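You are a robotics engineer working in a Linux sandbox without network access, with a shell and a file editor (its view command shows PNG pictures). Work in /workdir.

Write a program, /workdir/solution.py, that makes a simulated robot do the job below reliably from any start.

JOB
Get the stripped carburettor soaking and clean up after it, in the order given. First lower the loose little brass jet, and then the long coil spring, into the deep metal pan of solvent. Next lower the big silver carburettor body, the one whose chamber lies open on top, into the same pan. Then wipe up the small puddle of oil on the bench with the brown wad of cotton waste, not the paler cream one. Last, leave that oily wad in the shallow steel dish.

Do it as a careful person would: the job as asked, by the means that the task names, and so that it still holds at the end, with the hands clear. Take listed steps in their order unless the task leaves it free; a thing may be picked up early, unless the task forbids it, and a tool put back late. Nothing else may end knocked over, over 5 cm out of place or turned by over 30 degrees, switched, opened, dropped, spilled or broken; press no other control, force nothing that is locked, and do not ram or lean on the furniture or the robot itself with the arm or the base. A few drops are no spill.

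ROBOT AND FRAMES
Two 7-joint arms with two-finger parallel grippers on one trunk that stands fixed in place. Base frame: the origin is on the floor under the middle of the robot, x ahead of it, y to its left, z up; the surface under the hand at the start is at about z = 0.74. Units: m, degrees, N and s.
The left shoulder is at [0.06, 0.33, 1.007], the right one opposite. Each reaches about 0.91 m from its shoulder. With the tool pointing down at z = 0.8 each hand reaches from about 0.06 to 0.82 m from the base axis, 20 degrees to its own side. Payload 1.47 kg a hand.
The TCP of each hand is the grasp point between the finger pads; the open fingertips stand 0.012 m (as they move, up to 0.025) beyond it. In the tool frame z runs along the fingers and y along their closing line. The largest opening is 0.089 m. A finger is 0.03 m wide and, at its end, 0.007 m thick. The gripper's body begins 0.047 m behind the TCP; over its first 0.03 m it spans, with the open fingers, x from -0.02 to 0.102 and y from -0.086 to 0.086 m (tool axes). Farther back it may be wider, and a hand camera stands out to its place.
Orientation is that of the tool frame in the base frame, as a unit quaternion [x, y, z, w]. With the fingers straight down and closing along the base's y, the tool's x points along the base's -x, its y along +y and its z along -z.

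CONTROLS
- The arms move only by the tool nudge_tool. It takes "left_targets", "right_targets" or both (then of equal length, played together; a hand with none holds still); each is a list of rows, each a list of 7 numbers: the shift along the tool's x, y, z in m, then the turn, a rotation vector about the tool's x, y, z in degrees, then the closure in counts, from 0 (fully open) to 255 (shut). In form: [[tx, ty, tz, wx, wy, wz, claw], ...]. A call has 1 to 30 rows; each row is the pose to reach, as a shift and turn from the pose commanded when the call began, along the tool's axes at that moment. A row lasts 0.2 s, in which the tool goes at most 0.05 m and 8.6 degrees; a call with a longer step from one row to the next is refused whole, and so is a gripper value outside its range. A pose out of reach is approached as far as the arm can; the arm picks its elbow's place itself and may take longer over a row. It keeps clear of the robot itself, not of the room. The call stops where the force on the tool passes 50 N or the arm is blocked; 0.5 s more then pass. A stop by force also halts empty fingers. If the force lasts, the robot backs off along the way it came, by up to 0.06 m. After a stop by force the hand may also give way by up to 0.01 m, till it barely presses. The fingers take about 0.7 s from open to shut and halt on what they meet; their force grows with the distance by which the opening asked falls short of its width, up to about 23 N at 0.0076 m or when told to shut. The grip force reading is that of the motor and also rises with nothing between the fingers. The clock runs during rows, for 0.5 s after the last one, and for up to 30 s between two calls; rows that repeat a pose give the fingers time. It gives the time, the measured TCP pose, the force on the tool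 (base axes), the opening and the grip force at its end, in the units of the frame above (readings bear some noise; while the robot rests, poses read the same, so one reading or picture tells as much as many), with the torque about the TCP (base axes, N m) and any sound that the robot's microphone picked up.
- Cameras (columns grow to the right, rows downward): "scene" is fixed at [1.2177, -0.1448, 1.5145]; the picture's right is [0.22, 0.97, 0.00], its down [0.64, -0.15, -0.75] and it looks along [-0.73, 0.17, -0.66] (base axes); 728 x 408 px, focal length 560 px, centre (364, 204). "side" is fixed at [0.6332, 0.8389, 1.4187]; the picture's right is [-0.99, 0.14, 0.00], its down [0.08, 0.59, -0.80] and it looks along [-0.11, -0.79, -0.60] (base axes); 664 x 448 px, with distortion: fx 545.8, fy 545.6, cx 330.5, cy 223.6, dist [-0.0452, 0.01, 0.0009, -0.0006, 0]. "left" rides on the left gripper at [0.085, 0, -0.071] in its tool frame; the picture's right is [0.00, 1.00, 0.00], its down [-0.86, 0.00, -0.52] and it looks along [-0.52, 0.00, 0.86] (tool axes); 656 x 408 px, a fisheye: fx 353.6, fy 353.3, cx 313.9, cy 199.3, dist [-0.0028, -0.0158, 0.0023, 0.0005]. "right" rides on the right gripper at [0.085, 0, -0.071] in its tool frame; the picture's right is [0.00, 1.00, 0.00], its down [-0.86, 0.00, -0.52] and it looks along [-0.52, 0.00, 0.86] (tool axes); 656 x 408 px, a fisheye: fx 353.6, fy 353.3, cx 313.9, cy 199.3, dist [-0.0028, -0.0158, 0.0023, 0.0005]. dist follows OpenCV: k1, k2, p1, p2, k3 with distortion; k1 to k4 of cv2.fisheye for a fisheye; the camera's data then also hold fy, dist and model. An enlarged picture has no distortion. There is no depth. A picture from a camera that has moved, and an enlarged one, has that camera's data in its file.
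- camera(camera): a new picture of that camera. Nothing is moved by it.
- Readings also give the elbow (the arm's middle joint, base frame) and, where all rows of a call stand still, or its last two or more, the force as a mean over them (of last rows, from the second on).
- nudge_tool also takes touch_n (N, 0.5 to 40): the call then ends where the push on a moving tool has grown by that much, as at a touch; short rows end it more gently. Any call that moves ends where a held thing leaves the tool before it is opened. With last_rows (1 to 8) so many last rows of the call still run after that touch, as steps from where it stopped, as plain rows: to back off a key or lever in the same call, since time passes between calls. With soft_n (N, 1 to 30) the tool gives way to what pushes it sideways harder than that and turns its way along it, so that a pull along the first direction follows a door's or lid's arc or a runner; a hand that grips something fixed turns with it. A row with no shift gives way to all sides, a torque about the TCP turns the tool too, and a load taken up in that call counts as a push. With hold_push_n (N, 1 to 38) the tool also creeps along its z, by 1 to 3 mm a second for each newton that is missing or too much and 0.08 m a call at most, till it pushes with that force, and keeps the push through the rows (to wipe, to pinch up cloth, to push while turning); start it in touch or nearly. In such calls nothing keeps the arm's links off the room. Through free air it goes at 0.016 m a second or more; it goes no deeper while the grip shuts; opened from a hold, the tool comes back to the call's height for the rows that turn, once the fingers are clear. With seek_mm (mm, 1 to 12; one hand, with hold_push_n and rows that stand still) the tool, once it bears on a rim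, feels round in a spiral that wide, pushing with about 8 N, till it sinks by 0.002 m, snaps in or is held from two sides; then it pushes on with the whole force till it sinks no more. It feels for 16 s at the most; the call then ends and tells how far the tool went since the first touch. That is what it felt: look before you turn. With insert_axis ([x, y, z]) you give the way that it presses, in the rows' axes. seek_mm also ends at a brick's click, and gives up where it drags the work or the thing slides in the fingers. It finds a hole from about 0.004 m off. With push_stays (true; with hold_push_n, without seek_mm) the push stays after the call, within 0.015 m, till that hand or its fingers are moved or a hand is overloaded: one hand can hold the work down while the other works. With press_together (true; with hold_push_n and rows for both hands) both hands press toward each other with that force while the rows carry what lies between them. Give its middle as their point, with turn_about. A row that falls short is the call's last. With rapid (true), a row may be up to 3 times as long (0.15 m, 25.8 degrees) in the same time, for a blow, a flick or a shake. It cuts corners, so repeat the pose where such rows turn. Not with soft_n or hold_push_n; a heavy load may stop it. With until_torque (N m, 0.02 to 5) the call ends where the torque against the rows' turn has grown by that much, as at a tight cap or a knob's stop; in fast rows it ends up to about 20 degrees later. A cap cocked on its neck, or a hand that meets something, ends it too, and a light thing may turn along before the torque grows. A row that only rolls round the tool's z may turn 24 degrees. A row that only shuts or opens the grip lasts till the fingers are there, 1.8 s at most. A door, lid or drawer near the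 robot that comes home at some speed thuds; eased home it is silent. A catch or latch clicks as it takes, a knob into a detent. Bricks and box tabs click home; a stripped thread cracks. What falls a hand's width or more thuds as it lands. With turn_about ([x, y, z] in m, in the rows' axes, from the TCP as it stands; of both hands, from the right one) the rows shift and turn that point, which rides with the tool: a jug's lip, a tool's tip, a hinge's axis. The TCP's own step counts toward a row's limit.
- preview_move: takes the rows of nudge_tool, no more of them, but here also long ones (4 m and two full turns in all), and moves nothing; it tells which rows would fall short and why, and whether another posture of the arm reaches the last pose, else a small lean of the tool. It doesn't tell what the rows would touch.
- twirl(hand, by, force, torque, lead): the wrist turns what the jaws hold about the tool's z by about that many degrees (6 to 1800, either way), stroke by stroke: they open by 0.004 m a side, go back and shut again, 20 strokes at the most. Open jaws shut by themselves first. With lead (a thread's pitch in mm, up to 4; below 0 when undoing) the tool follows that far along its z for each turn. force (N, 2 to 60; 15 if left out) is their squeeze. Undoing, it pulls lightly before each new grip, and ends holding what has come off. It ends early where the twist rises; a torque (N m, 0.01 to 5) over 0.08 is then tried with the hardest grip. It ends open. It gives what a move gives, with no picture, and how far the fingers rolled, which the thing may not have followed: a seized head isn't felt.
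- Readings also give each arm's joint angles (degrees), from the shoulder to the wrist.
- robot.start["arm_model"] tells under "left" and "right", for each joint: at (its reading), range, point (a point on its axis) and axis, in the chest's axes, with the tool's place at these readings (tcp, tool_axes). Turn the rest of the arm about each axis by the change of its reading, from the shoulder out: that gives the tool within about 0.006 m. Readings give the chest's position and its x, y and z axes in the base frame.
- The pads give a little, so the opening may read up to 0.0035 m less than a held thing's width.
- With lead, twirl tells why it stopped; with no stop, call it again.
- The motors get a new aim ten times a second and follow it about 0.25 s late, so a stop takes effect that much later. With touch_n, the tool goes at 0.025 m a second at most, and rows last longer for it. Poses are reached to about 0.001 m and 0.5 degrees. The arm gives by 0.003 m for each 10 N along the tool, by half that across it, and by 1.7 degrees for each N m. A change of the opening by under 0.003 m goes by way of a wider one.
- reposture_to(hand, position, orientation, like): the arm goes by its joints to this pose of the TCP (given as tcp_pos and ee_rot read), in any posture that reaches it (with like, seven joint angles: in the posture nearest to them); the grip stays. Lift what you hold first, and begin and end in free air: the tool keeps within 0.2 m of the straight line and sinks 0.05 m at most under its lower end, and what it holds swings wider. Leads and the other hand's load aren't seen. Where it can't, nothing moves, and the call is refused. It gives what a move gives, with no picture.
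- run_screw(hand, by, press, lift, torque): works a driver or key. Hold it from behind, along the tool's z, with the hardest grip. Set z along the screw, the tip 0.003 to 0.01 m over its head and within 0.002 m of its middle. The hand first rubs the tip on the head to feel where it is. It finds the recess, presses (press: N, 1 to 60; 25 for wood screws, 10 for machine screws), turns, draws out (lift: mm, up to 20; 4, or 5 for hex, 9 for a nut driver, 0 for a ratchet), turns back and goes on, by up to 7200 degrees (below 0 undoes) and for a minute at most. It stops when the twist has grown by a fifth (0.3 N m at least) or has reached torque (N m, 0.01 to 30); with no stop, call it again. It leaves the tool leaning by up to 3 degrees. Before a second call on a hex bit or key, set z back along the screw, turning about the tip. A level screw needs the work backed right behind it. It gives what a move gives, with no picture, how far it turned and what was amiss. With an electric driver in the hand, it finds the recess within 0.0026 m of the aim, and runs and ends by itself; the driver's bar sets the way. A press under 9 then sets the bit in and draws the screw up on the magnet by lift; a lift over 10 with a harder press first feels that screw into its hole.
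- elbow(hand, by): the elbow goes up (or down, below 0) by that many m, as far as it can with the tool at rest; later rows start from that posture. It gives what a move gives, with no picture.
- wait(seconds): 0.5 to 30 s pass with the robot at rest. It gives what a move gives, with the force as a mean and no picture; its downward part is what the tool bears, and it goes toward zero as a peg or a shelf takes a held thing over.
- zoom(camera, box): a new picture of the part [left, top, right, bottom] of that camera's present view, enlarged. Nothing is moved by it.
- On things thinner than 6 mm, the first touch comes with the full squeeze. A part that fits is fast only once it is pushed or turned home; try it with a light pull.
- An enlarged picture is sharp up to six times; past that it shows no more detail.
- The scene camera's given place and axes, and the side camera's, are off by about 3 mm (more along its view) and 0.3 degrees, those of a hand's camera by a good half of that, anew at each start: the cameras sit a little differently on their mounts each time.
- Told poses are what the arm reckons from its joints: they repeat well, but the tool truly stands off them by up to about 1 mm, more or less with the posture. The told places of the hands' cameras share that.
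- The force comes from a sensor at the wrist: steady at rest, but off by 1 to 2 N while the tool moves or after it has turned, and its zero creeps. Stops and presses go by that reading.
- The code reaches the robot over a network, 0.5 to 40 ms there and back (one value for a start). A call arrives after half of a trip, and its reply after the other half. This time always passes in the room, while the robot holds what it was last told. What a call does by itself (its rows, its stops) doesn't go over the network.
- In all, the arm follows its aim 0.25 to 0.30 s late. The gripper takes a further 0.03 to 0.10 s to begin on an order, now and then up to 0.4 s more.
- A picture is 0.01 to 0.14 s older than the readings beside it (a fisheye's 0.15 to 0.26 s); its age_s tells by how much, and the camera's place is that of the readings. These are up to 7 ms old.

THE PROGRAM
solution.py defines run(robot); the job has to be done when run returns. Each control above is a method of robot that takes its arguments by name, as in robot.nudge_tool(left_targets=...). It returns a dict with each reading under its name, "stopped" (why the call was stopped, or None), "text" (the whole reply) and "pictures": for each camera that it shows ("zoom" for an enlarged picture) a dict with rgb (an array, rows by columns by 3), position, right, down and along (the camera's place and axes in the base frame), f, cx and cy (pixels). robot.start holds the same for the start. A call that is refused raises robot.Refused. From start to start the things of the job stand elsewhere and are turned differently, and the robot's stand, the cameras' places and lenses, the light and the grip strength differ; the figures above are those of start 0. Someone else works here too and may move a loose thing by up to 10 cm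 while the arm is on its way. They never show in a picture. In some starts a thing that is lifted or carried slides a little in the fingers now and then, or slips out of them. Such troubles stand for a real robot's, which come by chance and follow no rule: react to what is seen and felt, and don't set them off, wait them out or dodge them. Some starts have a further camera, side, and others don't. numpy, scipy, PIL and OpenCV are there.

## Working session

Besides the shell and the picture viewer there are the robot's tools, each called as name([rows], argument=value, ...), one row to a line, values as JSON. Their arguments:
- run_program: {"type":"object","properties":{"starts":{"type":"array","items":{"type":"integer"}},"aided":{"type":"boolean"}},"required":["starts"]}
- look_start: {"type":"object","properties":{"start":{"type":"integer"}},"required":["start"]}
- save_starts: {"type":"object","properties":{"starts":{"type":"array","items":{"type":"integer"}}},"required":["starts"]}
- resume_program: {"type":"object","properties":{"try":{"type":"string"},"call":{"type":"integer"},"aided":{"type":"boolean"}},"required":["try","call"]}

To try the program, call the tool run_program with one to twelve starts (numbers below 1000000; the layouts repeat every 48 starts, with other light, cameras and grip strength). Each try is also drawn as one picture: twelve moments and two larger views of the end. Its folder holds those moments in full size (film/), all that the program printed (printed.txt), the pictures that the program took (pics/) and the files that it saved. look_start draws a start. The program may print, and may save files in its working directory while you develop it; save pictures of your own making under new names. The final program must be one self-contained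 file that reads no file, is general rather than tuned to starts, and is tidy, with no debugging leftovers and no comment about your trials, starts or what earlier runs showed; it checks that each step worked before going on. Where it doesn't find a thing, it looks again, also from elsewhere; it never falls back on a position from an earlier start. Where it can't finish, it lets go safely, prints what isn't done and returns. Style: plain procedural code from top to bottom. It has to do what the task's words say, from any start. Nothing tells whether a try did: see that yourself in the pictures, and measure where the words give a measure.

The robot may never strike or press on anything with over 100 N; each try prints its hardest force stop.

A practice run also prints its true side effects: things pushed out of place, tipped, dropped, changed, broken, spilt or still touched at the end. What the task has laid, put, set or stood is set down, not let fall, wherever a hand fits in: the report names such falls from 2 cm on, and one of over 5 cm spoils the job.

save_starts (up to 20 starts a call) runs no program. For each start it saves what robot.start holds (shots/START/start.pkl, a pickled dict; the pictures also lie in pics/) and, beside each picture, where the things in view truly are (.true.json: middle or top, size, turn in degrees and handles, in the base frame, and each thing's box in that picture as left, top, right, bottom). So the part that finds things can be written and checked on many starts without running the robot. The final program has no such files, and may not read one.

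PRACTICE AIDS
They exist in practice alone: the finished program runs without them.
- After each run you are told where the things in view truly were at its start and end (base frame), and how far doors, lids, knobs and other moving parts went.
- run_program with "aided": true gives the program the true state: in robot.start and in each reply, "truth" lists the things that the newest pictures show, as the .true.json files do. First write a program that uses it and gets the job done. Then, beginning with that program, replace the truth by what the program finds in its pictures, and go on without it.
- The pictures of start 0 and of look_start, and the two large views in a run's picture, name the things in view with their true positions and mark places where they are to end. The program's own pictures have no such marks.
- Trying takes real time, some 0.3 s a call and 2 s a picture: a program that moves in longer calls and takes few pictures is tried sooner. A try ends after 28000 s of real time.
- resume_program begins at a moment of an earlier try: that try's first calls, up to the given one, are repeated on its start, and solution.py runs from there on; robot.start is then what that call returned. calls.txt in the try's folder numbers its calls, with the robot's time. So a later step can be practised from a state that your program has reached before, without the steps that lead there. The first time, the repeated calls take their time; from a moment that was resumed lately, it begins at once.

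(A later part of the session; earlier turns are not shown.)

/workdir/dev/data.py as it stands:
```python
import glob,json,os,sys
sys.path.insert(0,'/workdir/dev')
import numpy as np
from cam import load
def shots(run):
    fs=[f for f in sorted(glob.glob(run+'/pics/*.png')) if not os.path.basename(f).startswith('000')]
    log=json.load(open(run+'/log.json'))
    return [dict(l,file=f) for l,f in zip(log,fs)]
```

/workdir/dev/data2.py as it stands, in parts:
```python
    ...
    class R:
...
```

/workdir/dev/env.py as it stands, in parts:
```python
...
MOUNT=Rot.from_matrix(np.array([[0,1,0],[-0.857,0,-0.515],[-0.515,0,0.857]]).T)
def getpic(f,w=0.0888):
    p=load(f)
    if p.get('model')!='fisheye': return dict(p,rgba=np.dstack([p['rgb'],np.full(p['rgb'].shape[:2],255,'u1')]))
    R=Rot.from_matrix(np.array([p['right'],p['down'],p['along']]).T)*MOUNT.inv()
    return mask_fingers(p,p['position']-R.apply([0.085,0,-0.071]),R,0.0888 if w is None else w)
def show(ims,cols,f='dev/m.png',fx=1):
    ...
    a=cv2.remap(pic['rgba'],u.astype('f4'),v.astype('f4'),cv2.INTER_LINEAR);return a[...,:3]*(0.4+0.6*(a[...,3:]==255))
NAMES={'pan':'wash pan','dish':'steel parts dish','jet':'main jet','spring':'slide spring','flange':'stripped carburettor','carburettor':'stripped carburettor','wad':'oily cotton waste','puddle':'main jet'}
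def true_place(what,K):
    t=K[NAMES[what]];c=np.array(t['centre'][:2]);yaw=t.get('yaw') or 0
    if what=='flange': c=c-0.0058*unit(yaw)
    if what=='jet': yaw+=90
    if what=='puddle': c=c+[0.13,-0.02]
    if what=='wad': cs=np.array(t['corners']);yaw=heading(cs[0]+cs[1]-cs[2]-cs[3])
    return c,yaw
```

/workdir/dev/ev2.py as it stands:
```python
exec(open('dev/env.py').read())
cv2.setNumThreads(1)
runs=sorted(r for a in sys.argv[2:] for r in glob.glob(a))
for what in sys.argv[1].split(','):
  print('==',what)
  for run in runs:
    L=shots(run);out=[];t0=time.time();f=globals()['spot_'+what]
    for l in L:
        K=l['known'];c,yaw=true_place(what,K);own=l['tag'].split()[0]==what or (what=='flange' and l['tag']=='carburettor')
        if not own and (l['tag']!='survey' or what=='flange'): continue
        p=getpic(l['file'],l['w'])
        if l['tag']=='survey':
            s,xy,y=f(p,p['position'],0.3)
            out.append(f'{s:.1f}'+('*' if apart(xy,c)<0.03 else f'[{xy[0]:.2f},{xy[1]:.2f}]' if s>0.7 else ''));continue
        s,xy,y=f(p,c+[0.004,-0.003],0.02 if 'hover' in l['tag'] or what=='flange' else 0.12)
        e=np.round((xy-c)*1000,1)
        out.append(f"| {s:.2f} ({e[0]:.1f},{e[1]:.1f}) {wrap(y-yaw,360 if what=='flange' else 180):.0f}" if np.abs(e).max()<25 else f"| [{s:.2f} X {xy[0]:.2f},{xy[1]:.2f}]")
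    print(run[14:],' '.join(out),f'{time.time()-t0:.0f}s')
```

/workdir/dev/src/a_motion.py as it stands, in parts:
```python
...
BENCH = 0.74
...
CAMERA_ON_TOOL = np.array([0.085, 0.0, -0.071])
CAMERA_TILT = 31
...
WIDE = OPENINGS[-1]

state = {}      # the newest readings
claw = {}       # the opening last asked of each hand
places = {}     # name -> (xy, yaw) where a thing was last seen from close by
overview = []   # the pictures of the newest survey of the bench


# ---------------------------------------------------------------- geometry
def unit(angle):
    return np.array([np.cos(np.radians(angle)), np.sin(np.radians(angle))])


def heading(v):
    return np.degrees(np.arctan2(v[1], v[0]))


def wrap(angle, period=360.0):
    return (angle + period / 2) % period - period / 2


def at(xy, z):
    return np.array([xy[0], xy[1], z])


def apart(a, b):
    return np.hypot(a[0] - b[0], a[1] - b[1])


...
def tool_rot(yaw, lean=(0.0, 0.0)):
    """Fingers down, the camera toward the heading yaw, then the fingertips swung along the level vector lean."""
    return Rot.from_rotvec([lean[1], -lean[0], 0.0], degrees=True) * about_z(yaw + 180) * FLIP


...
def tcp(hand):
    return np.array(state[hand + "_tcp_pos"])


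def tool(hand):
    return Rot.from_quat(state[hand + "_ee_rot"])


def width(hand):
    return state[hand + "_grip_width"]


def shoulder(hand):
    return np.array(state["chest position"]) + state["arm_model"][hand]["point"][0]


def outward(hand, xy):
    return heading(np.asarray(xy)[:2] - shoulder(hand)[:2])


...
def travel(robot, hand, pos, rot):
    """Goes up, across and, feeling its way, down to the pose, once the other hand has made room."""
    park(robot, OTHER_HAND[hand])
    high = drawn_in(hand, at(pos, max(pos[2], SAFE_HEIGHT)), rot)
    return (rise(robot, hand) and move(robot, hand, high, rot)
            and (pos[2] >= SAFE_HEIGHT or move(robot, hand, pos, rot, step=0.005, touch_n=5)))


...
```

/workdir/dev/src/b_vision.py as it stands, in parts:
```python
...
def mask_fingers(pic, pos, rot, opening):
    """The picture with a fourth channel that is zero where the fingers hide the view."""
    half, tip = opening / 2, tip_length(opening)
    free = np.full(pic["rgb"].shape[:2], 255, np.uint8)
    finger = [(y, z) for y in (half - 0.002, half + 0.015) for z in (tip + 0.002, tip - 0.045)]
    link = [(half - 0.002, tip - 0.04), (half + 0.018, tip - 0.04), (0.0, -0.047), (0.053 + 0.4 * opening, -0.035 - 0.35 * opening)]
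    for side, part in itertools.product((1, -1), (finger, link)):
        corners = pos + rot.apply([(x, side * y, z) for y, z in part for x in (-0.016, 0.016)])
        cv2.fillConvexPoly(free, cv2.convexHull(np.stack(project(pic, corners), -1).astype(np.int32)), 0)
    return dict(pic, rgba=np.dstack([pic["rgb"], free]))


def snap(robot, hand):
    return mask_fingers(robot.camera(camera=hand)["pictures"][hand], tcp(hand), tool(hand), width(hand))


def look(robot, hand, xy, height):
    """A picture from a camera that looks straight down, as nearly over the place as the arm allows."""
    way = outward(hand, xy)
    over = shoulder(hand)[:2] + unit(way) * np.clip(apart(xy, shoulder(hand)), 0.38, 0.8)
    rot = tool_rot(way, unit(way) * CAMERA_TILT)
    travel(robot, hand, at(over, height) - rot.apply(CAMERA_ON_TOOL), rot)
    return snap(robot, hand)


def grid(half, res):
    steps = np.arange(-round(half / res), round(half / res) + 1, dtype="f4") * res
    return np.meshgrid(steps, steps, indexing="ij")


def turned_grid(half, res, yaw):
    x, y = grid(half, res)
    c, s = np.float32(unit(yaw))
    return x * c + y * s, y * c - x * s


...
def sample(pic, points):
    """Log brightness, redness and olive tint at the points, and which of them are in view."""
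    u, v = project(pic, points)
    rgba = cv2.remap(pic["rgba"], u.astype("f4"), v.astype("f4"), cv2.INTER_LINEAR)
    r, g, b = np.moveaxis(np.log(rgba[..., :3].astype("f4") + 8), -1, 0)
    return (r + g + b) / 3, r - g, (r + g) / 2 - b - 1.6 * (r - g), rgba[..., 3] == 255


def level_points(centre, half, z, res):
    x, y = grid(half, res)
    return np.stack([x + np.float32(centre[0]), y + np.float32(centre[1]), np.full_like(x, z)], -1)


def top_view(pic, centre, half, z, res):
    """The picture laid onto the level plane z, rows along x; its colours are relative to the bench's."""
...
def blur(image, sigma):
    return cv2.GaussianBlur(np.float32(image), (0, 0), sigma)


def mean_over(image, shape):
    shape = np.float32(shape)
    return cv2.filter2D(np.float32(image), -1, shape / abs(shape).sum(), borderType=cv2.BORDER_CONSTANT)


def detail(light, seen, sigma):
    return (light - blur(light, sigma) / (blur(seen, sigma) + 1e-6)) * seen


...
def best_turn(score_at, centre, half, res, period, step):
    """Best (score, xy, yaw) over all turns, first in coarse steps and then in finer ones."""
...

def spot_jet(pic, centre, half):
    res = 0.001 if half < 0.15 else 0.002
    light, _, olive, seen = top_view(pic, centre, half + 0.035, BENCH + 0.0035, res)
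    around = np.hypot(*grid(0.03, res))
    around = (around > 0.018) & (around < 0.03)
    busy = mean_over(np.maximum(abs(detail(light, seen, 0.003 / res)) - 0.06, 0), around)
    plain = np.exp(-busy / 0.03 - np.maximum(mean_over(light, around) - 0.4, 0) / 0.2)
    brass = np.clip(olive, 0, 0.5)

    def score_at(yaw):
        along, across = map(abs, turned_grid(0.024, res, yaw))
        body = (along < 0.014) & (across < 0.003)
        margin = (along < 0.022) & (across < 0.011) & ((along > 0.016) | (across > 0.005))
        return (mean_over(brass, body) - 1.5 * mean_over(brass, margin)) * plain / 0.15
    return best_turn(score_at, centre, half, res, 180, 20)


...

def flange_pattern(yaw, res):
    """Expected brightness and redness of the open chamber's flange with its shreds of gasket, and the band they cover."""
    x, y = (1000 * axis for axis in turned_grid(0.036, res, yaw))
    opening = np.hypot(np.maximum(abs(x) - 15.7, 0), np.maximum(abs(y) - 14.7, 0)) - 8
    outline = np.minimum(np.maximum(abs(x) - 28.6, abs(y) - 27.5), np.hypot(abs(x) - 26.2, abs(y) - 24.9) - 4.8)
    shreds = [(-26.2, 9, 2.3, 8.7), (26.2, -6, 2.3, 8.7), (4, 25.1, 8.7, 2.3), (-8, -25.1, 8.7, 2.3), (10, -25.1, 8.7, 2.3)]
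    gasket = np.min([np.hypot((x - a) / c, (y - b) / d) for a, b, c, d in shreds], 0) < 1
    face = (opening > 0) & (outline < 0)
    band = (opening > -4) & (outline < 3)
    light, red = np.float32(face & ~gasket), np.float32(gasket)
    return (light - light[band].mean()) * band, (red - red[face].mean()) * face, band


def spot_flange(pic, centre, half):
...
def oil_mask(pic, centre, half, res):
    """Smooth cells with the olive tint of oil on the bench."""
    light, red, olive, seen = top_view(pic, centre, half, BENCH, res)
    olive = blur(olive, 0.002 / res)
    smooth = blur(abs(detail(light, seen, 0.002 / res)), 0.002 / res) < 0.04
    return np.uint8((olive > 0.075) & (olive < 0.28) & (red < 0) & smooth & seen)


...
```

View /workdir/dev/m.png

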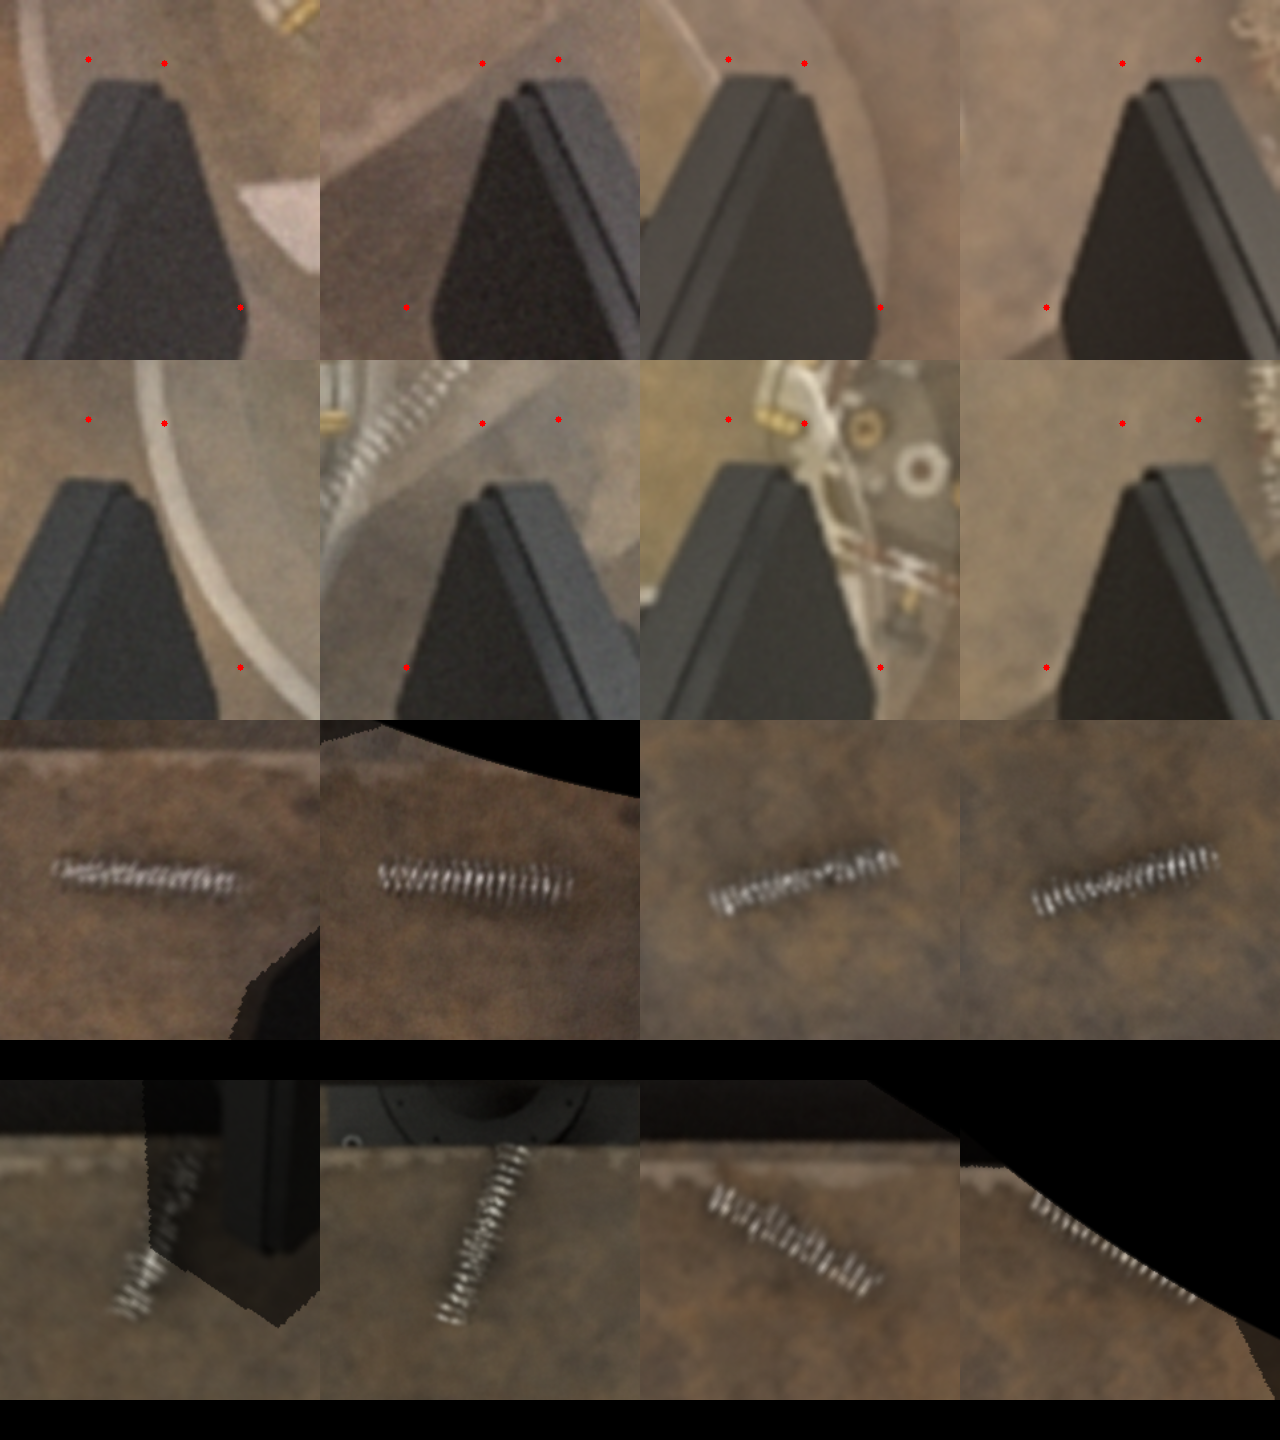

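```bash
cd /workdir; cat > dev/t.py <<'EOF'
exec(open('dev/env.py').read())
def camera_shift(pics):
    shifts=np.stack([*grid(0.008,0.00025),np.zeros((65,65))],-1).reshape(-1,1,3)
    found=[]
    for side in (1,-1):
        tip=[(0.0135,side*y,0.012) for y in np.linspace(0.047,0.051,8)]
        pad=[(x,side*0.0444,0.011) for x in np.linspace(-0.01,0.01,8)]
        out=np.array([(0.0005,0,0.0003)]*8+[(0,-side*0.0005,0)]*8)
        score=0
        for pic,pos,rot in pics:
            edge=pos+rot.apply(tip+pad)-shifts@np.array([pic['right'],pic['down'],pic['along']])
            score=score+np.clip(sample(pic,edge+rot.apply(out))[0]-sample(pic,edge-rot.apply(out))[0],-0.5,0.5).mean(1)
        found.append(shifts[np.argmax(score),0])
    return found
E=[]
for run in sorted(glob.glob('runs/021_*')):
    L=shots(run)
    for hand,whats in(('left',('jet','carburettor','pan')),('right',('dish',))):
        P=[]
        for l in L:
            if l['tag']=='survey' and hand in l['file']:
                p=getpic(l['file']);R=Rot.from_matrix(np.array([p['right'],p['down'],p['along']]).T)*MOUNT.inv();P.append((p,p['position']-R.apply(CAMERA_ON_TOOL),R))
        f=camera_shift(P);m=np.mean(f,0);out=[]
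        for l in L:
            w=l['tag']
            if w in whats:
                w=w.replace('carburettor','flange');p=getpic(l['file']);c,_=true_place(w,l['known'])
                s,xy,y=globals()['spot_'+w](p,c,0.015);e=at(c-xy,0);e=np.array([e@p['right'],e@p['down']]);out.append((1000*(e-m[:2])).round(1));E.append((w,*(1000*(e-m[:2])),*(1000*e)))
        print(run[14:],hand,(np.array(f)[:,:2]*1000).round(2).tolist(),*out)
for w in('jet','flange','pan','dish'):
    a=np.array([e[1:] for e in E if e[0]==w]);print(w,a.mean(0).round(2),a.std(0).round(2))
EOF
python3 dev/t.py
```

```text
48 left [[-2.0, 0.25], [-1.5, 0.25]] [ 0.3 -0.1] [ 1.7 -1.7] [-1.  0.]
48 right [[-0.75, -0.25], [-0.25, -0.5]] [ 0.9 -4.1]
49 left [[-1.25, -0.75], [2.5, -0.75]] [0.1 0. ] [-0.5 -0.7] [2.2 0.3]
49 right [[0.0, -0.25], [-0.75, -0.5]] [ 0.9 -1. ]
50 left [[-0.25, 0.5], [-0.75, 0.5]] [-0.2  0.2] [ 1.  -1.9] [ 0.3 -1.2]
50 right [[-1.5, 1.25], [1.5, 1.25]] [2.3 0.7]
51 left [[1.0, -0.25], [0.5, 0.0]] [ 0.7 -1.3] [ 1.8 -3.2] [ 3.3 -2.7]
51 right [[0.5, 1.5], [1.25, 1.5]] [ 0.6 -0. ]
52 left [[1.5, -0.25], [1.5, -0.25]] [0.7 0.6] [-1.5  0.3] [ 0.3 -0.7]
52 right [[-0.75, 0.5], [0.0, 0.5]] [0.2 2.9]
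53 left [[1.0, 0.5], [-0.75, 0.0]] [-0.1 -1.7] [ 1.  -2.1] [ 1.3 -0.4]
53 right [[0.5, 0.5], [2.0, 1.0]] [-1.5 -2.2]
54 left [[-1.5, -0.5], [1.0, -0.5]] [-0.4 -0.3] [-1.5 -0.7] [0.2 0.5]
54 right [[0.25, 0.25], [3.75, 0.0]] [2.7 0.6]
55 left [[-0.25, 0.75], [1.5, 0.5]] [0.8 0.8] [ 0.9 -0.5] [3.  0.4]
55 right [[-1.25, 0.5], [-1.5, 0.25]] [ 0.8 -2.4]
56 left [[1.25, -3.5], [1.25, -3.25]] [ 0.9 -0.2] [-0.1  0.2] [ 1.8 -1.7]
56 right [[0.0, 0.0], [2.5, 0.5]] [ 3.6 -2.6]
62 left [[0.0, -1.75], [-0.25, -1.75]] [-1.3 -1.1] [ 1.4 -2.6] [-3.5 -1.6]
62 right [[-2.75, 1.0], [0.25, 0.75]] [ 2.6 -0.3]
63 left [[-0.5, 0.5], [-1.5, 0.5]] [-0.4 -0.5] [-2.  -0.6] [ 1.4 -1.4]
63 right [[0.25, 2.25], [0.0, 1.75]] [ 0.1 -0.5]
64 left [[0.5, -0.75], [1.5, -0.25]] [-0.3 -0.2] [ 0.4 -1.1] [2.4 1.4]
64 right [[-0.75, 1.25], [0.5, 1.0]] [-1.  -2.9]
jet [ 0.06 -0.3   0.25 -0.73] [0.62 0.7  1.31 1.36]
flange [ 0.97 -0.6   1.16 -1.03] [1.82 1.12 2.4  1.75]
pan [ 0.22 -1.22  0.41 -1.65] [1.26 1.04 1.46 1.32]
dish [ 1.02 -1.    1.15 -0.33] [1.46 1.86 1.86 2.16]
```

```bash
cd /workdir; python3 - <<'EOF'
import re
s=open('dev/src/b_vision.py').read()
s=s.replace('''def snap(robot, hand):
    return mask_fingers(robot.camera(camera=hand)["pictures"][hand], tcp(hand), tool(hand), width(hand))
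''','''def corrected(pic, hand):
    """The picture with its camera where it truly sits on the hand."""
    pic = {key: np.array(value) if isinstance(value, list) else value for key, value in pic.items()}
    return dict(pic, position=pic["position"] + tool(hand).apply(mount_error.get(hand, np.zeros(3))))


def snap(robot, hand):
    return mask_fingers(corrected(robot.camera(camera=hand)["pictures"][hand], hand), tcp(hand), tool(hand), width(hand))
''')
s=s.replace('''    """A picture from a camera that looks straight down, as nearly over the place as the arm allows."""
    way = outward(hand, xy)
    over = shoulder(hand)[:2] + unit(way) * np.clip(apart(xy, shoulder(hand)), 0.38, 0.8)
    rot = tool_rot(way, unit(way) * CAMERA_TILT)
    travel(robot, hand, at(over, height) - rot.apply(CAMERA_ON_TOOL), rot)
''','''    """A picture of the place from a camera at that height, as nearly over it as the arm allows."""
    way, distance = outward(hand, xy), apart(xy, shoulder(hand))
    beyond = np.clip(distance - np.clip(distance, 0.36, 0.8), -0.12, 0.15)
    rot = tool_rot(way, unit(way) * (CAMERA_TILT + heading([height - BENCH, beyond])))
    over = shoulder(hand)[:2] + unit(way) * np.clip(distance - beyond, 0.36, 0.9)
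    travel(robot, hand, at(over, height) - rot.apply(CAMERA_ON_TOOL), rot)
''')
s=s.replace('''    return dict(pic, rgba=np.dstack([pic["rgb"], free]))
''','''    return dict(pic, rgba=np.dstack([pic["rgb"], free]), tool=(pos, rot))
''')
s=s.replace('''def level_points(''','''def camera_offset(pics):
    """How far a hand's camera sits from its told place, in the tool frame, going by the wide open fingertips."""
    right, down = (axis.reshape(-1, 1, 1) for axis in grid(0.008, 0.00025))
    shifts = right * [0, 1, 0] + down * [-0.857, 0, -0.515]
    found = []
    for side in (1, -1):
        edge = np.vstack([np.linspace([0.0135, 0.047, 0.012], [0.0135, 0.051, 0.012], 8),
                          np.linspace([-0.01, WIDE / 2, 0.011], [0.01, WIDE / 2, 0.011], 8)]) * [1, side, 1] - shifts
        across = np.repeat([[0.0005, 0, 0.0003], [0, -0.0005 * side, 0]], 8, axis=0)
        score = 0
        for pic in pics:
            pos, rot = pic["tool"]
            outside, inside = (sample(pic, pos + (edge + step) @ rot.as_matrix().T)[0] for step in (across, -across))
            score += np.clip(outside - inside, -0.5, 0.5).mean(1)
        found.append(shifts[np.argmax(score), 0])
    return np.mean(found, 0)


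def level_points(''')
open('dev/src/b_vision.py','w').write(s)
s=open('dev/src/a_motion.py').read()
s=s.replace('''state = {}      # the newest readings
claw = {}       # the opening last asked of each hand
places = {}     # name -> (xy, yaw) where a thing was last seen from close by
overview = []   # the pictures of the newest survey of the bench
''','''state = {}          # the newest readings
claw = {}           # the opening last asked of each hand
mount_error = {}    # how far each hand's camera sits from its told place
places = {}         # name -> (xy, yaw) where a thing was last seen
overview = []       # the pictures of the newest survey of the bench
''')
open('dev/src/a_motion.py','w').write(s)
EOF
cat >> dev/env.py <<'EOF'
def calibrated(L):
    off={h:camera_offset([getpic(l['file']) for l in L if l['tag']=='survey' and h in l['file']][:3]) for h in('left','right')}
    def get(l):
        p=getpic(l['file'],l.get('w'))
        if 'tool' not in p: return p
        p['position']=p['position']+p['tool'][1].apply(off['left' if 'left' in l['file'] else 'right'])
        return mask_fingers(p,*p['tool'],0.0888 if l.get('w') is None else l['w'])
    return get
EOF
cat > dev/t.py <<'EOF'
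exec(open('dev/env.py').read())
E=[]
for run in sorted(glob.glob('runs/021_*')+glob.glob('runs/013_*')):
    L=shots(run);get=calibrated(L)
    l=[l for l in L if l['tag'] in('carburettor','upright')][0];p=get(l);c,yaw=true_place('flange',l['known'])
    s,xy,y=spot_flange(p,c,0.015);e=(xy-c)*1000;E.append([e@unit(yaw),e@unit(yaw+90)]);print(run[5:],np.round(E[-1],1),round(wrap(y-yaw),1),round(apart(c,p['position']),3))
print(np.mean(E,0),np.std(E,0))
for run in sorted(glob.glob('runs/021_*'))[::2]:
    L=shots(run);l=[l for l in L if l['tag']=='jet'][0];c,_=true_place('jet',l['known']);out=[]
    def col(p,c,z):
        light,red,olive,seen=top_view(p,c,0.012,z,0.001);m=olive>0.25
        return [round(float(np.median(a[m])),2) for a in(light,red,olive)] if m.any() else None
    print(run[5:],col(getpic(l['file']),c,0.7435),col(getpic(L[4]['file']),c,0.7435),[col(getpic(L[k]['file']),spot_jet(getpic(L[k]['file']),getpic(L[k]['file'])['position'],0.3)[1],0.7435) for k in(1,2)])
EOF
python3 dev/t.py
```

```text
013_start10 [1.5 0.3] 0.0 0.007
013_start11 [1.3 0.9] -0.2 0.018
013_start12 [ 1.9 -0.6] -0.5 0.007
013_start13 [ 0.9 -0.4] 0.0 0.007
013_start8 [-0.1  0.7] -0.5 0.003
013_start9 [2.4 1.5] -0.2 0.006
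021_start48 [ 1.2 -0.7] 0.8 0.004
021_start49 [2.5 0.1] 0.8 0.003
021_start50 [0.7 0.7] -0.5 0.006
021_start51 [ 4.1 -1.1] 0.0 0.006
021_start52 [1.  0.1] 0.2 0.005
021_start53 [1.3 0.5] 0.0 0.005
021_start54 [0.7 0. ] -0.5 0.006
021_start55 [ 2.3 -1.7] 0.8 0.04
021_start56 [2.7 1. ] -0.5 0.003
021_start62 [ 4.1 -0.1] 0.0 0.004
021_start63 [1.3 0.9] 0.5 0.006
021_start64 [2.3 1.1] -0.8 0.005
[1.78817326 0.17914515] [1.08587033 0.82570249]
021_start48 [0.34, 0.08, 0.32] [0.08, 0.09, 0.27] [[0.05, 0.25, 0.42], [0.0, 0.24, 0.32]]
021_start50 [0.36, 0.09, 0.32] [0.16, 0.09, 0.28] [[-0.12, 0.29, 0.45], [0.15, 0.22, 0.32]]
021_start52 [0.37, 0.07, 0.34] [0.08, 0.09, 0.28] [[0.18, -0.07, 0.61], [0.1, 0.22, 0.32]]
021_start54 [0.24, 0.08, 0.31] [0.14, 0.09, 0.28] [[0.18, -0.07, 0.68], [0.14, 0.23, 0.32]]
021_start56 [0.27, 0.1, 0.31] [0.03, 0.1, 0.29] [[0.18, -0.06, 0.61], [0.12, 0.23, 0.32]]
021_start63 [0.35, 0.08, 0.32] [-0.03, 0.1, 0.29] [[0.17, -0.06, 0.63], [0.1, 0.23, 0.33]]
```

```bash
cd /workdir; python3 - <<'EOF'
s=open('dev/src/b_vision.py').read()
a=s.index('def spot_jet');b=s.index('def flange_pattern')
s=s[:a]+'''def bar_and_margin(yaw, length, breadth, gap, res):
    along, across = map(abs, turned_grid(length / 2 + 4 * gap, res, yaw))
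    beyond = np.maximum(along - length / 2, across - breadth / 2)
    return beyond < 0, (beyond > gap) & (beyond < 4 * gap)


def spot_jet(pic, centre, half):
    """A short brass bar with nothing much round it."""
    res = 0.001 if half < 0.15 else 0.002
    light, red, olive, seen = top_view(pic, centre, half + 0.035, BENCH + 0.0035, res)
    around = abs(np.hypot(*grid(0.03, res)) - 0.024) < 0.006
    busy = mean_over(np.maximum(abs(detail(light, seen, 0.003 / res)) - 0.06, 0), around)
    plain = np.exp(-busy / 0.04 - np.maximum(mean_over(light, around) - 0.4, 0) / 0.2)
    tint = np.clip(olive, 0, 0.4)
    brass = tint * np.exp(-((red - 0.08) / 0.13) ** 4 - (np.maximum(olive - 0.45, 0) / 0.1) ** 2)

    def score_at(yaw):
        body, margin = bar_and_margin(yaw, 0.028, 0.006, 0.002, res)
        return (mean_over(brass, body) - mean_over(tint, margin)) * plain / 0.15
    return best_turn(score_at, centre, half, res, 180, 20)


def spot_spring(pic, centre, half):
    """A long, glinting grey bar with stripes across it and nothing much round it."""
    res = 0.002
    light, red, _, seen = top_view(pic, centre, round(half + 0.05, 2), BENCH + 0.008, res / 2)
    fine, inside = detail(light, seen, 2), cv2.erode(np.uint8(seen), np.ones((3, 3)))
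    dx, dy = np.gradient(fine)
    weight = inside / (dx * dx + dy * dy + 0.05 ** 2)
    glint = np.clip(detail(light, seen, 8), -0.1, 0.3) / 0.3 + np.clip(-detail(red, seen, 8), -0.05, 0.08) / 0.08
    even, odd, glint, busy = (blur(layer, 1)[::2, ::2] for layer in
                              ((dx * dx - dy * dy) * weight, 2 * dx * dy * weight, glint, blur(abs(fine), 1.5) > 0.05))

    def score_at(yaw):
        c, s = np.float32(unit(2 * yaw))
        body, margin = bar_and_margin(yaw, 0.072, 0.013, 0.004, res)
        ends = body & (abs(turned_grid(0.052, res, yaw)[0]) > 0.02)
        signs = even * c + odd * s + 0.6 * glint
        return np.minimum(mean_over(signs, body), 1.5 * mean_over(signs, ends)) * np.exp(-mean_over(busy, margin) / 0.3) / 0.25
    return best_turn(score_at, centre, half, res, 180, 15)


'''+s[b:]
s=s.replace('''    return np.uint8((olive > 0.075) & (olive < 0.28) & (red < 0) & smooth & seen)
''','''    return np.uint8((olive > 0.075) & (olive < 0.28) & (red < 0) & (light < 0.4) & smooth & seen)
''')
open('dev/src/b_vision.py','w').write(s)
EOF
(python3 dev/ev2.py jet 'runs/021_*' > /tmp/a.txt 2>&1 &  python3 dev/ev2.py spring 'runs/021_*' > /tmp/b.txt 2>&1; wait); cat /tmp/a.txt /tmp/b.txt
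```

```text
== jet
48 1.6* 0.5 0.4 0.4 1.4* | 1.70 (-1.0,-1.0) 0 | 1.90 (-1.0,-1.0) 0 6s
49 1.4* 0.4 0.6 1.6* 1.5* | 1.79 (0.0,1.0) 0 | 1.92 (-1.0,1.0) 0 6s
50 1.4* 0.5 0.5 0.4 1.5* | 1.94 (0.0,-1.0) 0 | 1.95 (-1.0,-1.0) 0 6s
51 1.6* 0.5 0.4 0.4 1.5* | 1.75 (0.0,2.0) 0 | 1.88 (-1.0,2.0) 0 6s
52 1.4* 0.5 0.4 0.3 1.4* | 1.96 (2.0,1.0) 0 | 1.98 (-2.0,1.0) 0 6s
53 1.6* 0.4 0.4 0.4 1.7* | 1.79 (-1.0,1.0) 0 | 1.94 (-2.0,0.0) 0 6s
54 1.5* 0.4 0.6 0.3 1.6* | 1.84 (-1.0,0.0) 0 | 1.95 (-2.0,-1.0) 0 6s
55 1.4* 0.4 0.5 1.6* 1.7* | 1.78 (2.0,-0.0) 0 | 1.90 (0.0,1.0) 0 6s
56 1.4* 0.6 0.4 1.5* 1.5* | 1.73 (-1.0,4.0) 0 | 1.86 (-6.0,1.0) 0 6s
62 1.4* 0.5 0.8[0.96,0.01] 0.4 1.5* | 1.83 (-3.0,1.0) 0 | 1.89 (-4.0,-1.0) 0 6s
63 1.5* 0.5 0.5 1.5* 1.6* | 1.79 (-1.0,-1.0) 0 | 1.92 (-1.0,-1.0) 0 6s
64 1.6* 0.5 0.6 1.7* 1.6* | 1.78 (0.0,1.0) 0 | 1.87 (-2.0,1.0) 0 6s
== spring
48 0.7[0.21,-0.18] 1.4[0.81,-0.04] 1.4[0.81,-0.03] 1.7[0.57,0.55] 1.7* | 2.99 (0.0,-1.0) -2 | 2.18 (-2.0,5.0) -2 12s
49 0.9[0.33,-0.27] 1.5[0.81,0.01] 1.4[0.81,0.02] 2.6* 2.5* | 3.10 (-2.0,-1.0) -1 | 2.94 (-2.0,-1.0) -1 11s
50 0.9[0.16,0.06] 1.5[0.76,0.06] 1.5[0.93,-0.03] 1.4[0.47,0.02] 2.2* | 1.26 (2.0,-1.0) -2 | 2.13 (2.0,3.0) 0 12s
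51 1.3[0.58,-0.07] 1.5[0.86,-0.04] 1.4[0.86,-0.03] 1.7[0.62,0.55] 1.9* | 2.35 (0.0,1.0) 3 | 2.80 (0.0,3.0) 3 11s
52 3.4* 1.4[0.76,-0.04] 1.5[0.76,-0.03] 1.7[0.52,0.55] 1.5* | 3.38 (2.0,1.0) 2 | 2.70 (4.0,-1.0) 2 11s
53 1.6[0.58,-0.08] 1.6[0.86,-0.04] 1.4[0.86,-0.03] 2.4* 1.8* | 2.40 (0.0,1.0) 3 | 2.25 (2.0,5.0) -1 12s
54 0.9[0.32,0.09] 1.4[0.81,0.07] 1.4[0.81,0.07] 0.7 1.7* | 1.96 (-2.0,1.0) -1 | 2.34 (-2.0,1.0) -1 12s
55 0.8[0.35,-0.22] 1.4[0.81,0.01] 1.4[0.81,0.02] 2.9* 2.0* | 2.43 (0.0,-1.0) 2 | 2.26 (0.0,1.0) -2 12s
56 1.1* 1.5[0.81,0.01] 1.4[0.81,0.02] 0.9[0.49,0.34] 1.1* | 1.26 (-2.0,5.0) 6 | 1.47 (0.0,5.0) 2 12s
62 0.8* 1.4[0.76,0.06] 1.6[0.93,-0.03] 1.4[0.76,0.07] 1.3[0.33,-0.17] | 1.48 (-2.0,1.0) 0 | 2.01 (-6.0,1.0) 0 12s
63 3.2* 1.3[0.81,0.01] 1.4[0.81,0.02] 1.2[0.55,0.49] 1.9* | 1.80 (0.0,-1.0) -2 | 1.95 (2.0,1.0) -0 11s
64 0.8[0.58,-0.04] 1.6[0.86,0.01] 1.4[0.86,0.02] 2.5* 2.7* | 3.24 (0.0,1.0) 3 | 3.18 (0.0,1.0) 1 11s
```

```bash
cd /workdir; cat > dev/t.py <<'EOF'
exec(open('dev/env.py').read())
cv2.setNumThreads(1)
def comps(pic,centre,half):
    res=0.002
    light, red, _, seen = top_view(pic, centre, round(half + 0.05, 2), BENCH + 0.008, res / 2)
    fine, inside = detail(light, seen, 2), cv2.erode(np.uint8(seen), np.ones((3, 3)))
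    dx, dy = np.gradient(fine)
    weight = inside / (dx * dx + dy * dy + 0.04 ** 2)
    even, odd, busy,li,gr,rough = (blur(layer, 1)[::2, ::2] for layer in
                              ((dx * dx - dy * dy) * weight, 2 * dx * dy * weight, blur(abs(fine), 1.5) > 0.05,np.clip(light,-0.6,0.8),-red,np.minimum(abs(fine),0.2)))
    def f(yaw):
        c, s = np.float32(unit(2 * yaw))
        body, margin = bar_and_margin(yaw, 0.072, 0.013, 0.004, res)
        side=turned_grid(0.052,res,yaw)[1]
        m1,m2=margin&(side>0.008),margin&(side<-0.008)
        return [mean_over(even*c+odd*s,body),mean_over(li,body)-np.maximum(mean_over(li,m1),mean_over(li,m2)),mean_over(gr,body)-np.maximum(mean_over(gr,m1),mean_over(gr,m2)),mean_over(rough,body),mean_over(busy,margin),mean_over(rough,margin)]
    return f
np.set_printoptions(precision=2,suppress=True,linewidth=200)
for run in sorted(glob.glob('runs/021_*')):
    L=shots(run);get=calibrated(L);out=[]
    for l in [L[4]]+[l for l in L if l['tag'].startswith('spring')]:
        c,yaw=true_place('spring',l['known']);C=comps(get(l),c,0.01)(yaw);m=len(C[0])//2
        out.append(np.array([a[m,m] for a in C]))
    print(run[14:],*out)
L=shots('runs/021_start51');get=calibrated(L)
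for k,c in((0,(0.58,-0.07)),(1,(0.86,-0.04)),(3,(0.62,0.55)),(3,(0.618,0.047)),(1,(0.767,-0.134)),(1,(0.76,-0.32)),(0,(0.468,-0.26))):
    f=comps(get(L[k]),c,0.04);best=None
    for yaw in range(0,180,10):
        C=np.array(f(yaw))[:,25:-25,25:-25];s=C[0]+C[1]+3*C[2];i=np.unravel_index(s.argmax(),s.shape)
        if best is None or s[i]>best[0]: best=(s[i],C[:,i[0],i[1]])
    print(c,best[1])
EOF
python3 dev/t.py
```

```text
48 [0.01 0.1  0.07 0.09 0.   0.02] [0.36 0.12 0.07 0.12 0.   0.02] [0.24 0.06 0.06 0.13 0.03 0.02]
49 [0.29 0.1  0.07 0.1  0.   0.01] [0.44 0.05 0.07 0.13 0.   0.01] [0.41 0.03 0.06 0.15 0.01 0.01]
50 [0.33 0.13 0.06 0.1  0.09 0.02] [0.11 0.04 0.02 0.05 0.01 0.01] [ 0.41 -0.03  0.05  0.14  0.11  0.02]
51 [0.09 0.03 0.07 0.08 0.   0.01] [ 0.25 -0.    0.07  0.11  0.    0.01] [0.38 0.02 0.06 0.13 0.03 0.02]
52 [0.11 0.11 0.04 0.07 0.01 0.01] [0.51 0.07 0.06 0.13 0.02 0.01] [ 0.35 -0.02  0.05  0.14  0.02  0.01]
53 [0.11 0.04 0.06 0.1  0.   0.01] [ 0.34 -0.03  0.05  0.12  0.    0.02] [ 0.31 -0.1   0.05  0.13  0.01  0.02]
54 [0.34 0.04 0.03 0.12 0.14 0.02] [0.31 0.01 0.04 0.12 0.07 0.02] [ 0.41 -0.11  0.04  0.14  0.03  0.02]
55 [0.13 0.05 0.07 0.11 0.   0.01] [ 0.27 -0.01  0.06  0.12  0.    0.02] [ 0.26 -0.06  0.06  0.14  0.02  0.02]
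56 [0.22 0.04 0.01 0.1  0.25 0.04] [ 0.36 -0.01  0.01  0.12  0.23  0.04] [0.22 0.04 0.04 0.14 0.12 0.03]
62 [0.12 0.08 0.03 0.05 0.02 0.01] [0.3  0.14 0.04 0.12 0.16 0.03] [0.34 0.15 0.04 0.15 0.11 0.02]
63 [0.16 0.09 0.06 0.12 0.07 0.02] [0.46 0.08 0.03 0.14 0.15 0.03] [ 0.38 -0.04  0.04  0.15  0.11  0.03]
64 [0.3  0.08 0.07 0.1  0.   0.01] [0.39 0.1  0.08 0.14 0.   0.01] [ 0.42 -0.    0.08  0.15  0.01  0.01]
(0.58, -0.07) [-0.18  0.71  0.06  0.05  0.16  0.02]
(0.86, -0.04) [0.04 0.6  0.09 0.02 0.21 0.02]
(0.62, 0.55) [0.08 0.35 0.24 0.03 0.08 0.02]
(0.618, 0.047) [0.05 0.51 0.02 0.08 0.62 0.07]
(0.767, -0.134) [ 0.09  0.13 -0.01  0.07  0.58  0.06]
(0.76, -0.32) [0.08 0.06 0.   0.03 0.12 0.02]
(0.468, -0.26) [0.1  0.13 0.02 0.03 0.11 0.02]
```

```bash
cd /workdir; python3 - <<'EOF'
s=open('dev/src/b_vision.py').read()
a=s.index('def spot_spring');b=s.index('def flange_pattern')
s=s[:a]+'''def spot_spring(pic, centre, half):
    """A long, glittering bar with stripes across it on the plain bench."""
    res = 0.002
    light, _, _, seen = top_view(pic, centre, round(half + 0.05, 2), BENCH + 0.008, res / 2)
    fine = detail(light, seen, 2)
    dx, dy = np.gradient(fine)
    weight = cv2.erode(np.uint8(seen), np.ones((3, 3))) / (dx * dx + dy * dy + 0.04 ** 2)
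    even, odd, rough = (blur(layer, 1)[::2, ::2] for layer in ((dx * dx - dy * dy) * weight, 2 * dx * dy * weight, np.minimum(abs(fine), 0.2)))

    def score_at(yaw):
        c, s = np.float32(unit(2 * yaw))
        body, margin = bar_and_margin(yaw, 0.072, 0.014, 0.004, res)
        coils = rough + 0.15 * (even * c + odd * s)
        return (mean_over(coils, body) - 1.3 * mean_over(rough, margin)) / 0.07
    return best_turn(score_at, centre, half, res, 180, 15)


'''+s[b:]
open('dev/src/b_vision.py','w').write(s)
EOF
(python3 dev/ev2.py spring 'runs/021_start[45][0-389]' > /tmp/a.txt 2>&1 &  python3 dev/ev2.py spring 'runs/021_start[56][4-6]' 'runs/021_start6[23]' > /tmp/b.txt 2>&1; wait); cat /tmp/a.txt /tmp/b.txt
```

```text
== spring
48 0.8[0.24,-0.30] 1.0[0.94,-0.41] 0.9[0.76,0.30] 0.9[0.77,0.23] 1.0* | 2.03 (0.0,-1.0) -2 | 1.96 (-2.0,3.0) -4 8s
49 0.7[0.27,-0.20] 0.7[0.94,-0.36] 1.1[0.53,0.14] 1.5* 1.8* | 2.53 (-2.0,-1.0) -1 | 2.85 (0.0,3.0) -1 8s
50 0.6 1.0[0.54,-0.31] 1.3[0.93,0.11] 0.9[0.75,0.16] 1.8* | 1.09 (6.0,-5.0) -4 | 2.38 (2.0,3.0) 0 8s
51 0.7 1.0[0.63,0.12] 0.8[0.91,-0.07] 1.2[0.64,-0.02] 1.0* | 1.74 (0.0,1.0) 3 | 2.38 (0.0,3.0) 1 8s
52 2.6* 1.0[0.56,0.12] 1.0[0.93,0.02] 0.9[0.54,0.01] 1.1* | 2.85 (2.0,1.0) 2 | 2.73 (4.0,-1.0) 2 8s
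53 0.6 0.7 1.0[0.91,-0.08] 1.9* 1.5* | 2.06 (0.0,1.0) 3 | 2.21 (0.0,1.0) -1 8s
== spring
54 0.8[0.57,-0.31] 0.9[0.94,-0.32] 1.0[0.90,0.33] 0.7 1.9* | 2.01 (-2.0,1.0) -1 | 2.53 (-2.0,1.0) -1 8s
55 0.8[0.27,-0.15] 0.8[0.94,-0.36] 1.0[0.87,-0.03] 2.1* 1.6* | 2.08 (0.0,-1.0) 2 | 2.23 (0.0,1.0) -2 8s
56 0.5 0.7 0.9[0.86,-0.02] 0.9[0.77,0.17] 1.3* | 1.73 (-2.0,7.0) 0 | 2.02 (0.0,5.0) 0 8s
62 0.6* 0.9[0.54,-0.32] 1.2[0.92,0.11] 1.0[0.77,0.32] 0.8* | 1.72 (-2.0,1.0) 0 | 2.40 (-8.0,3.0) 0 8s
63 2.4* 1.1[0.94,-0.36] 0.9[0.63,0.11] 1.0[0.62,0.03] 1.6* | 2.33 (0.0,-1.0) -0 | 2.36 (0.0,-1.0) 2 8s
64 0.6 0.8[0.73,0.11] 0.9[0.91,-0.03] 1.3* 1.8* | 2.43 (0.0,1.0) 3 | 2.74 (0.0,1.0) 1 8s
```

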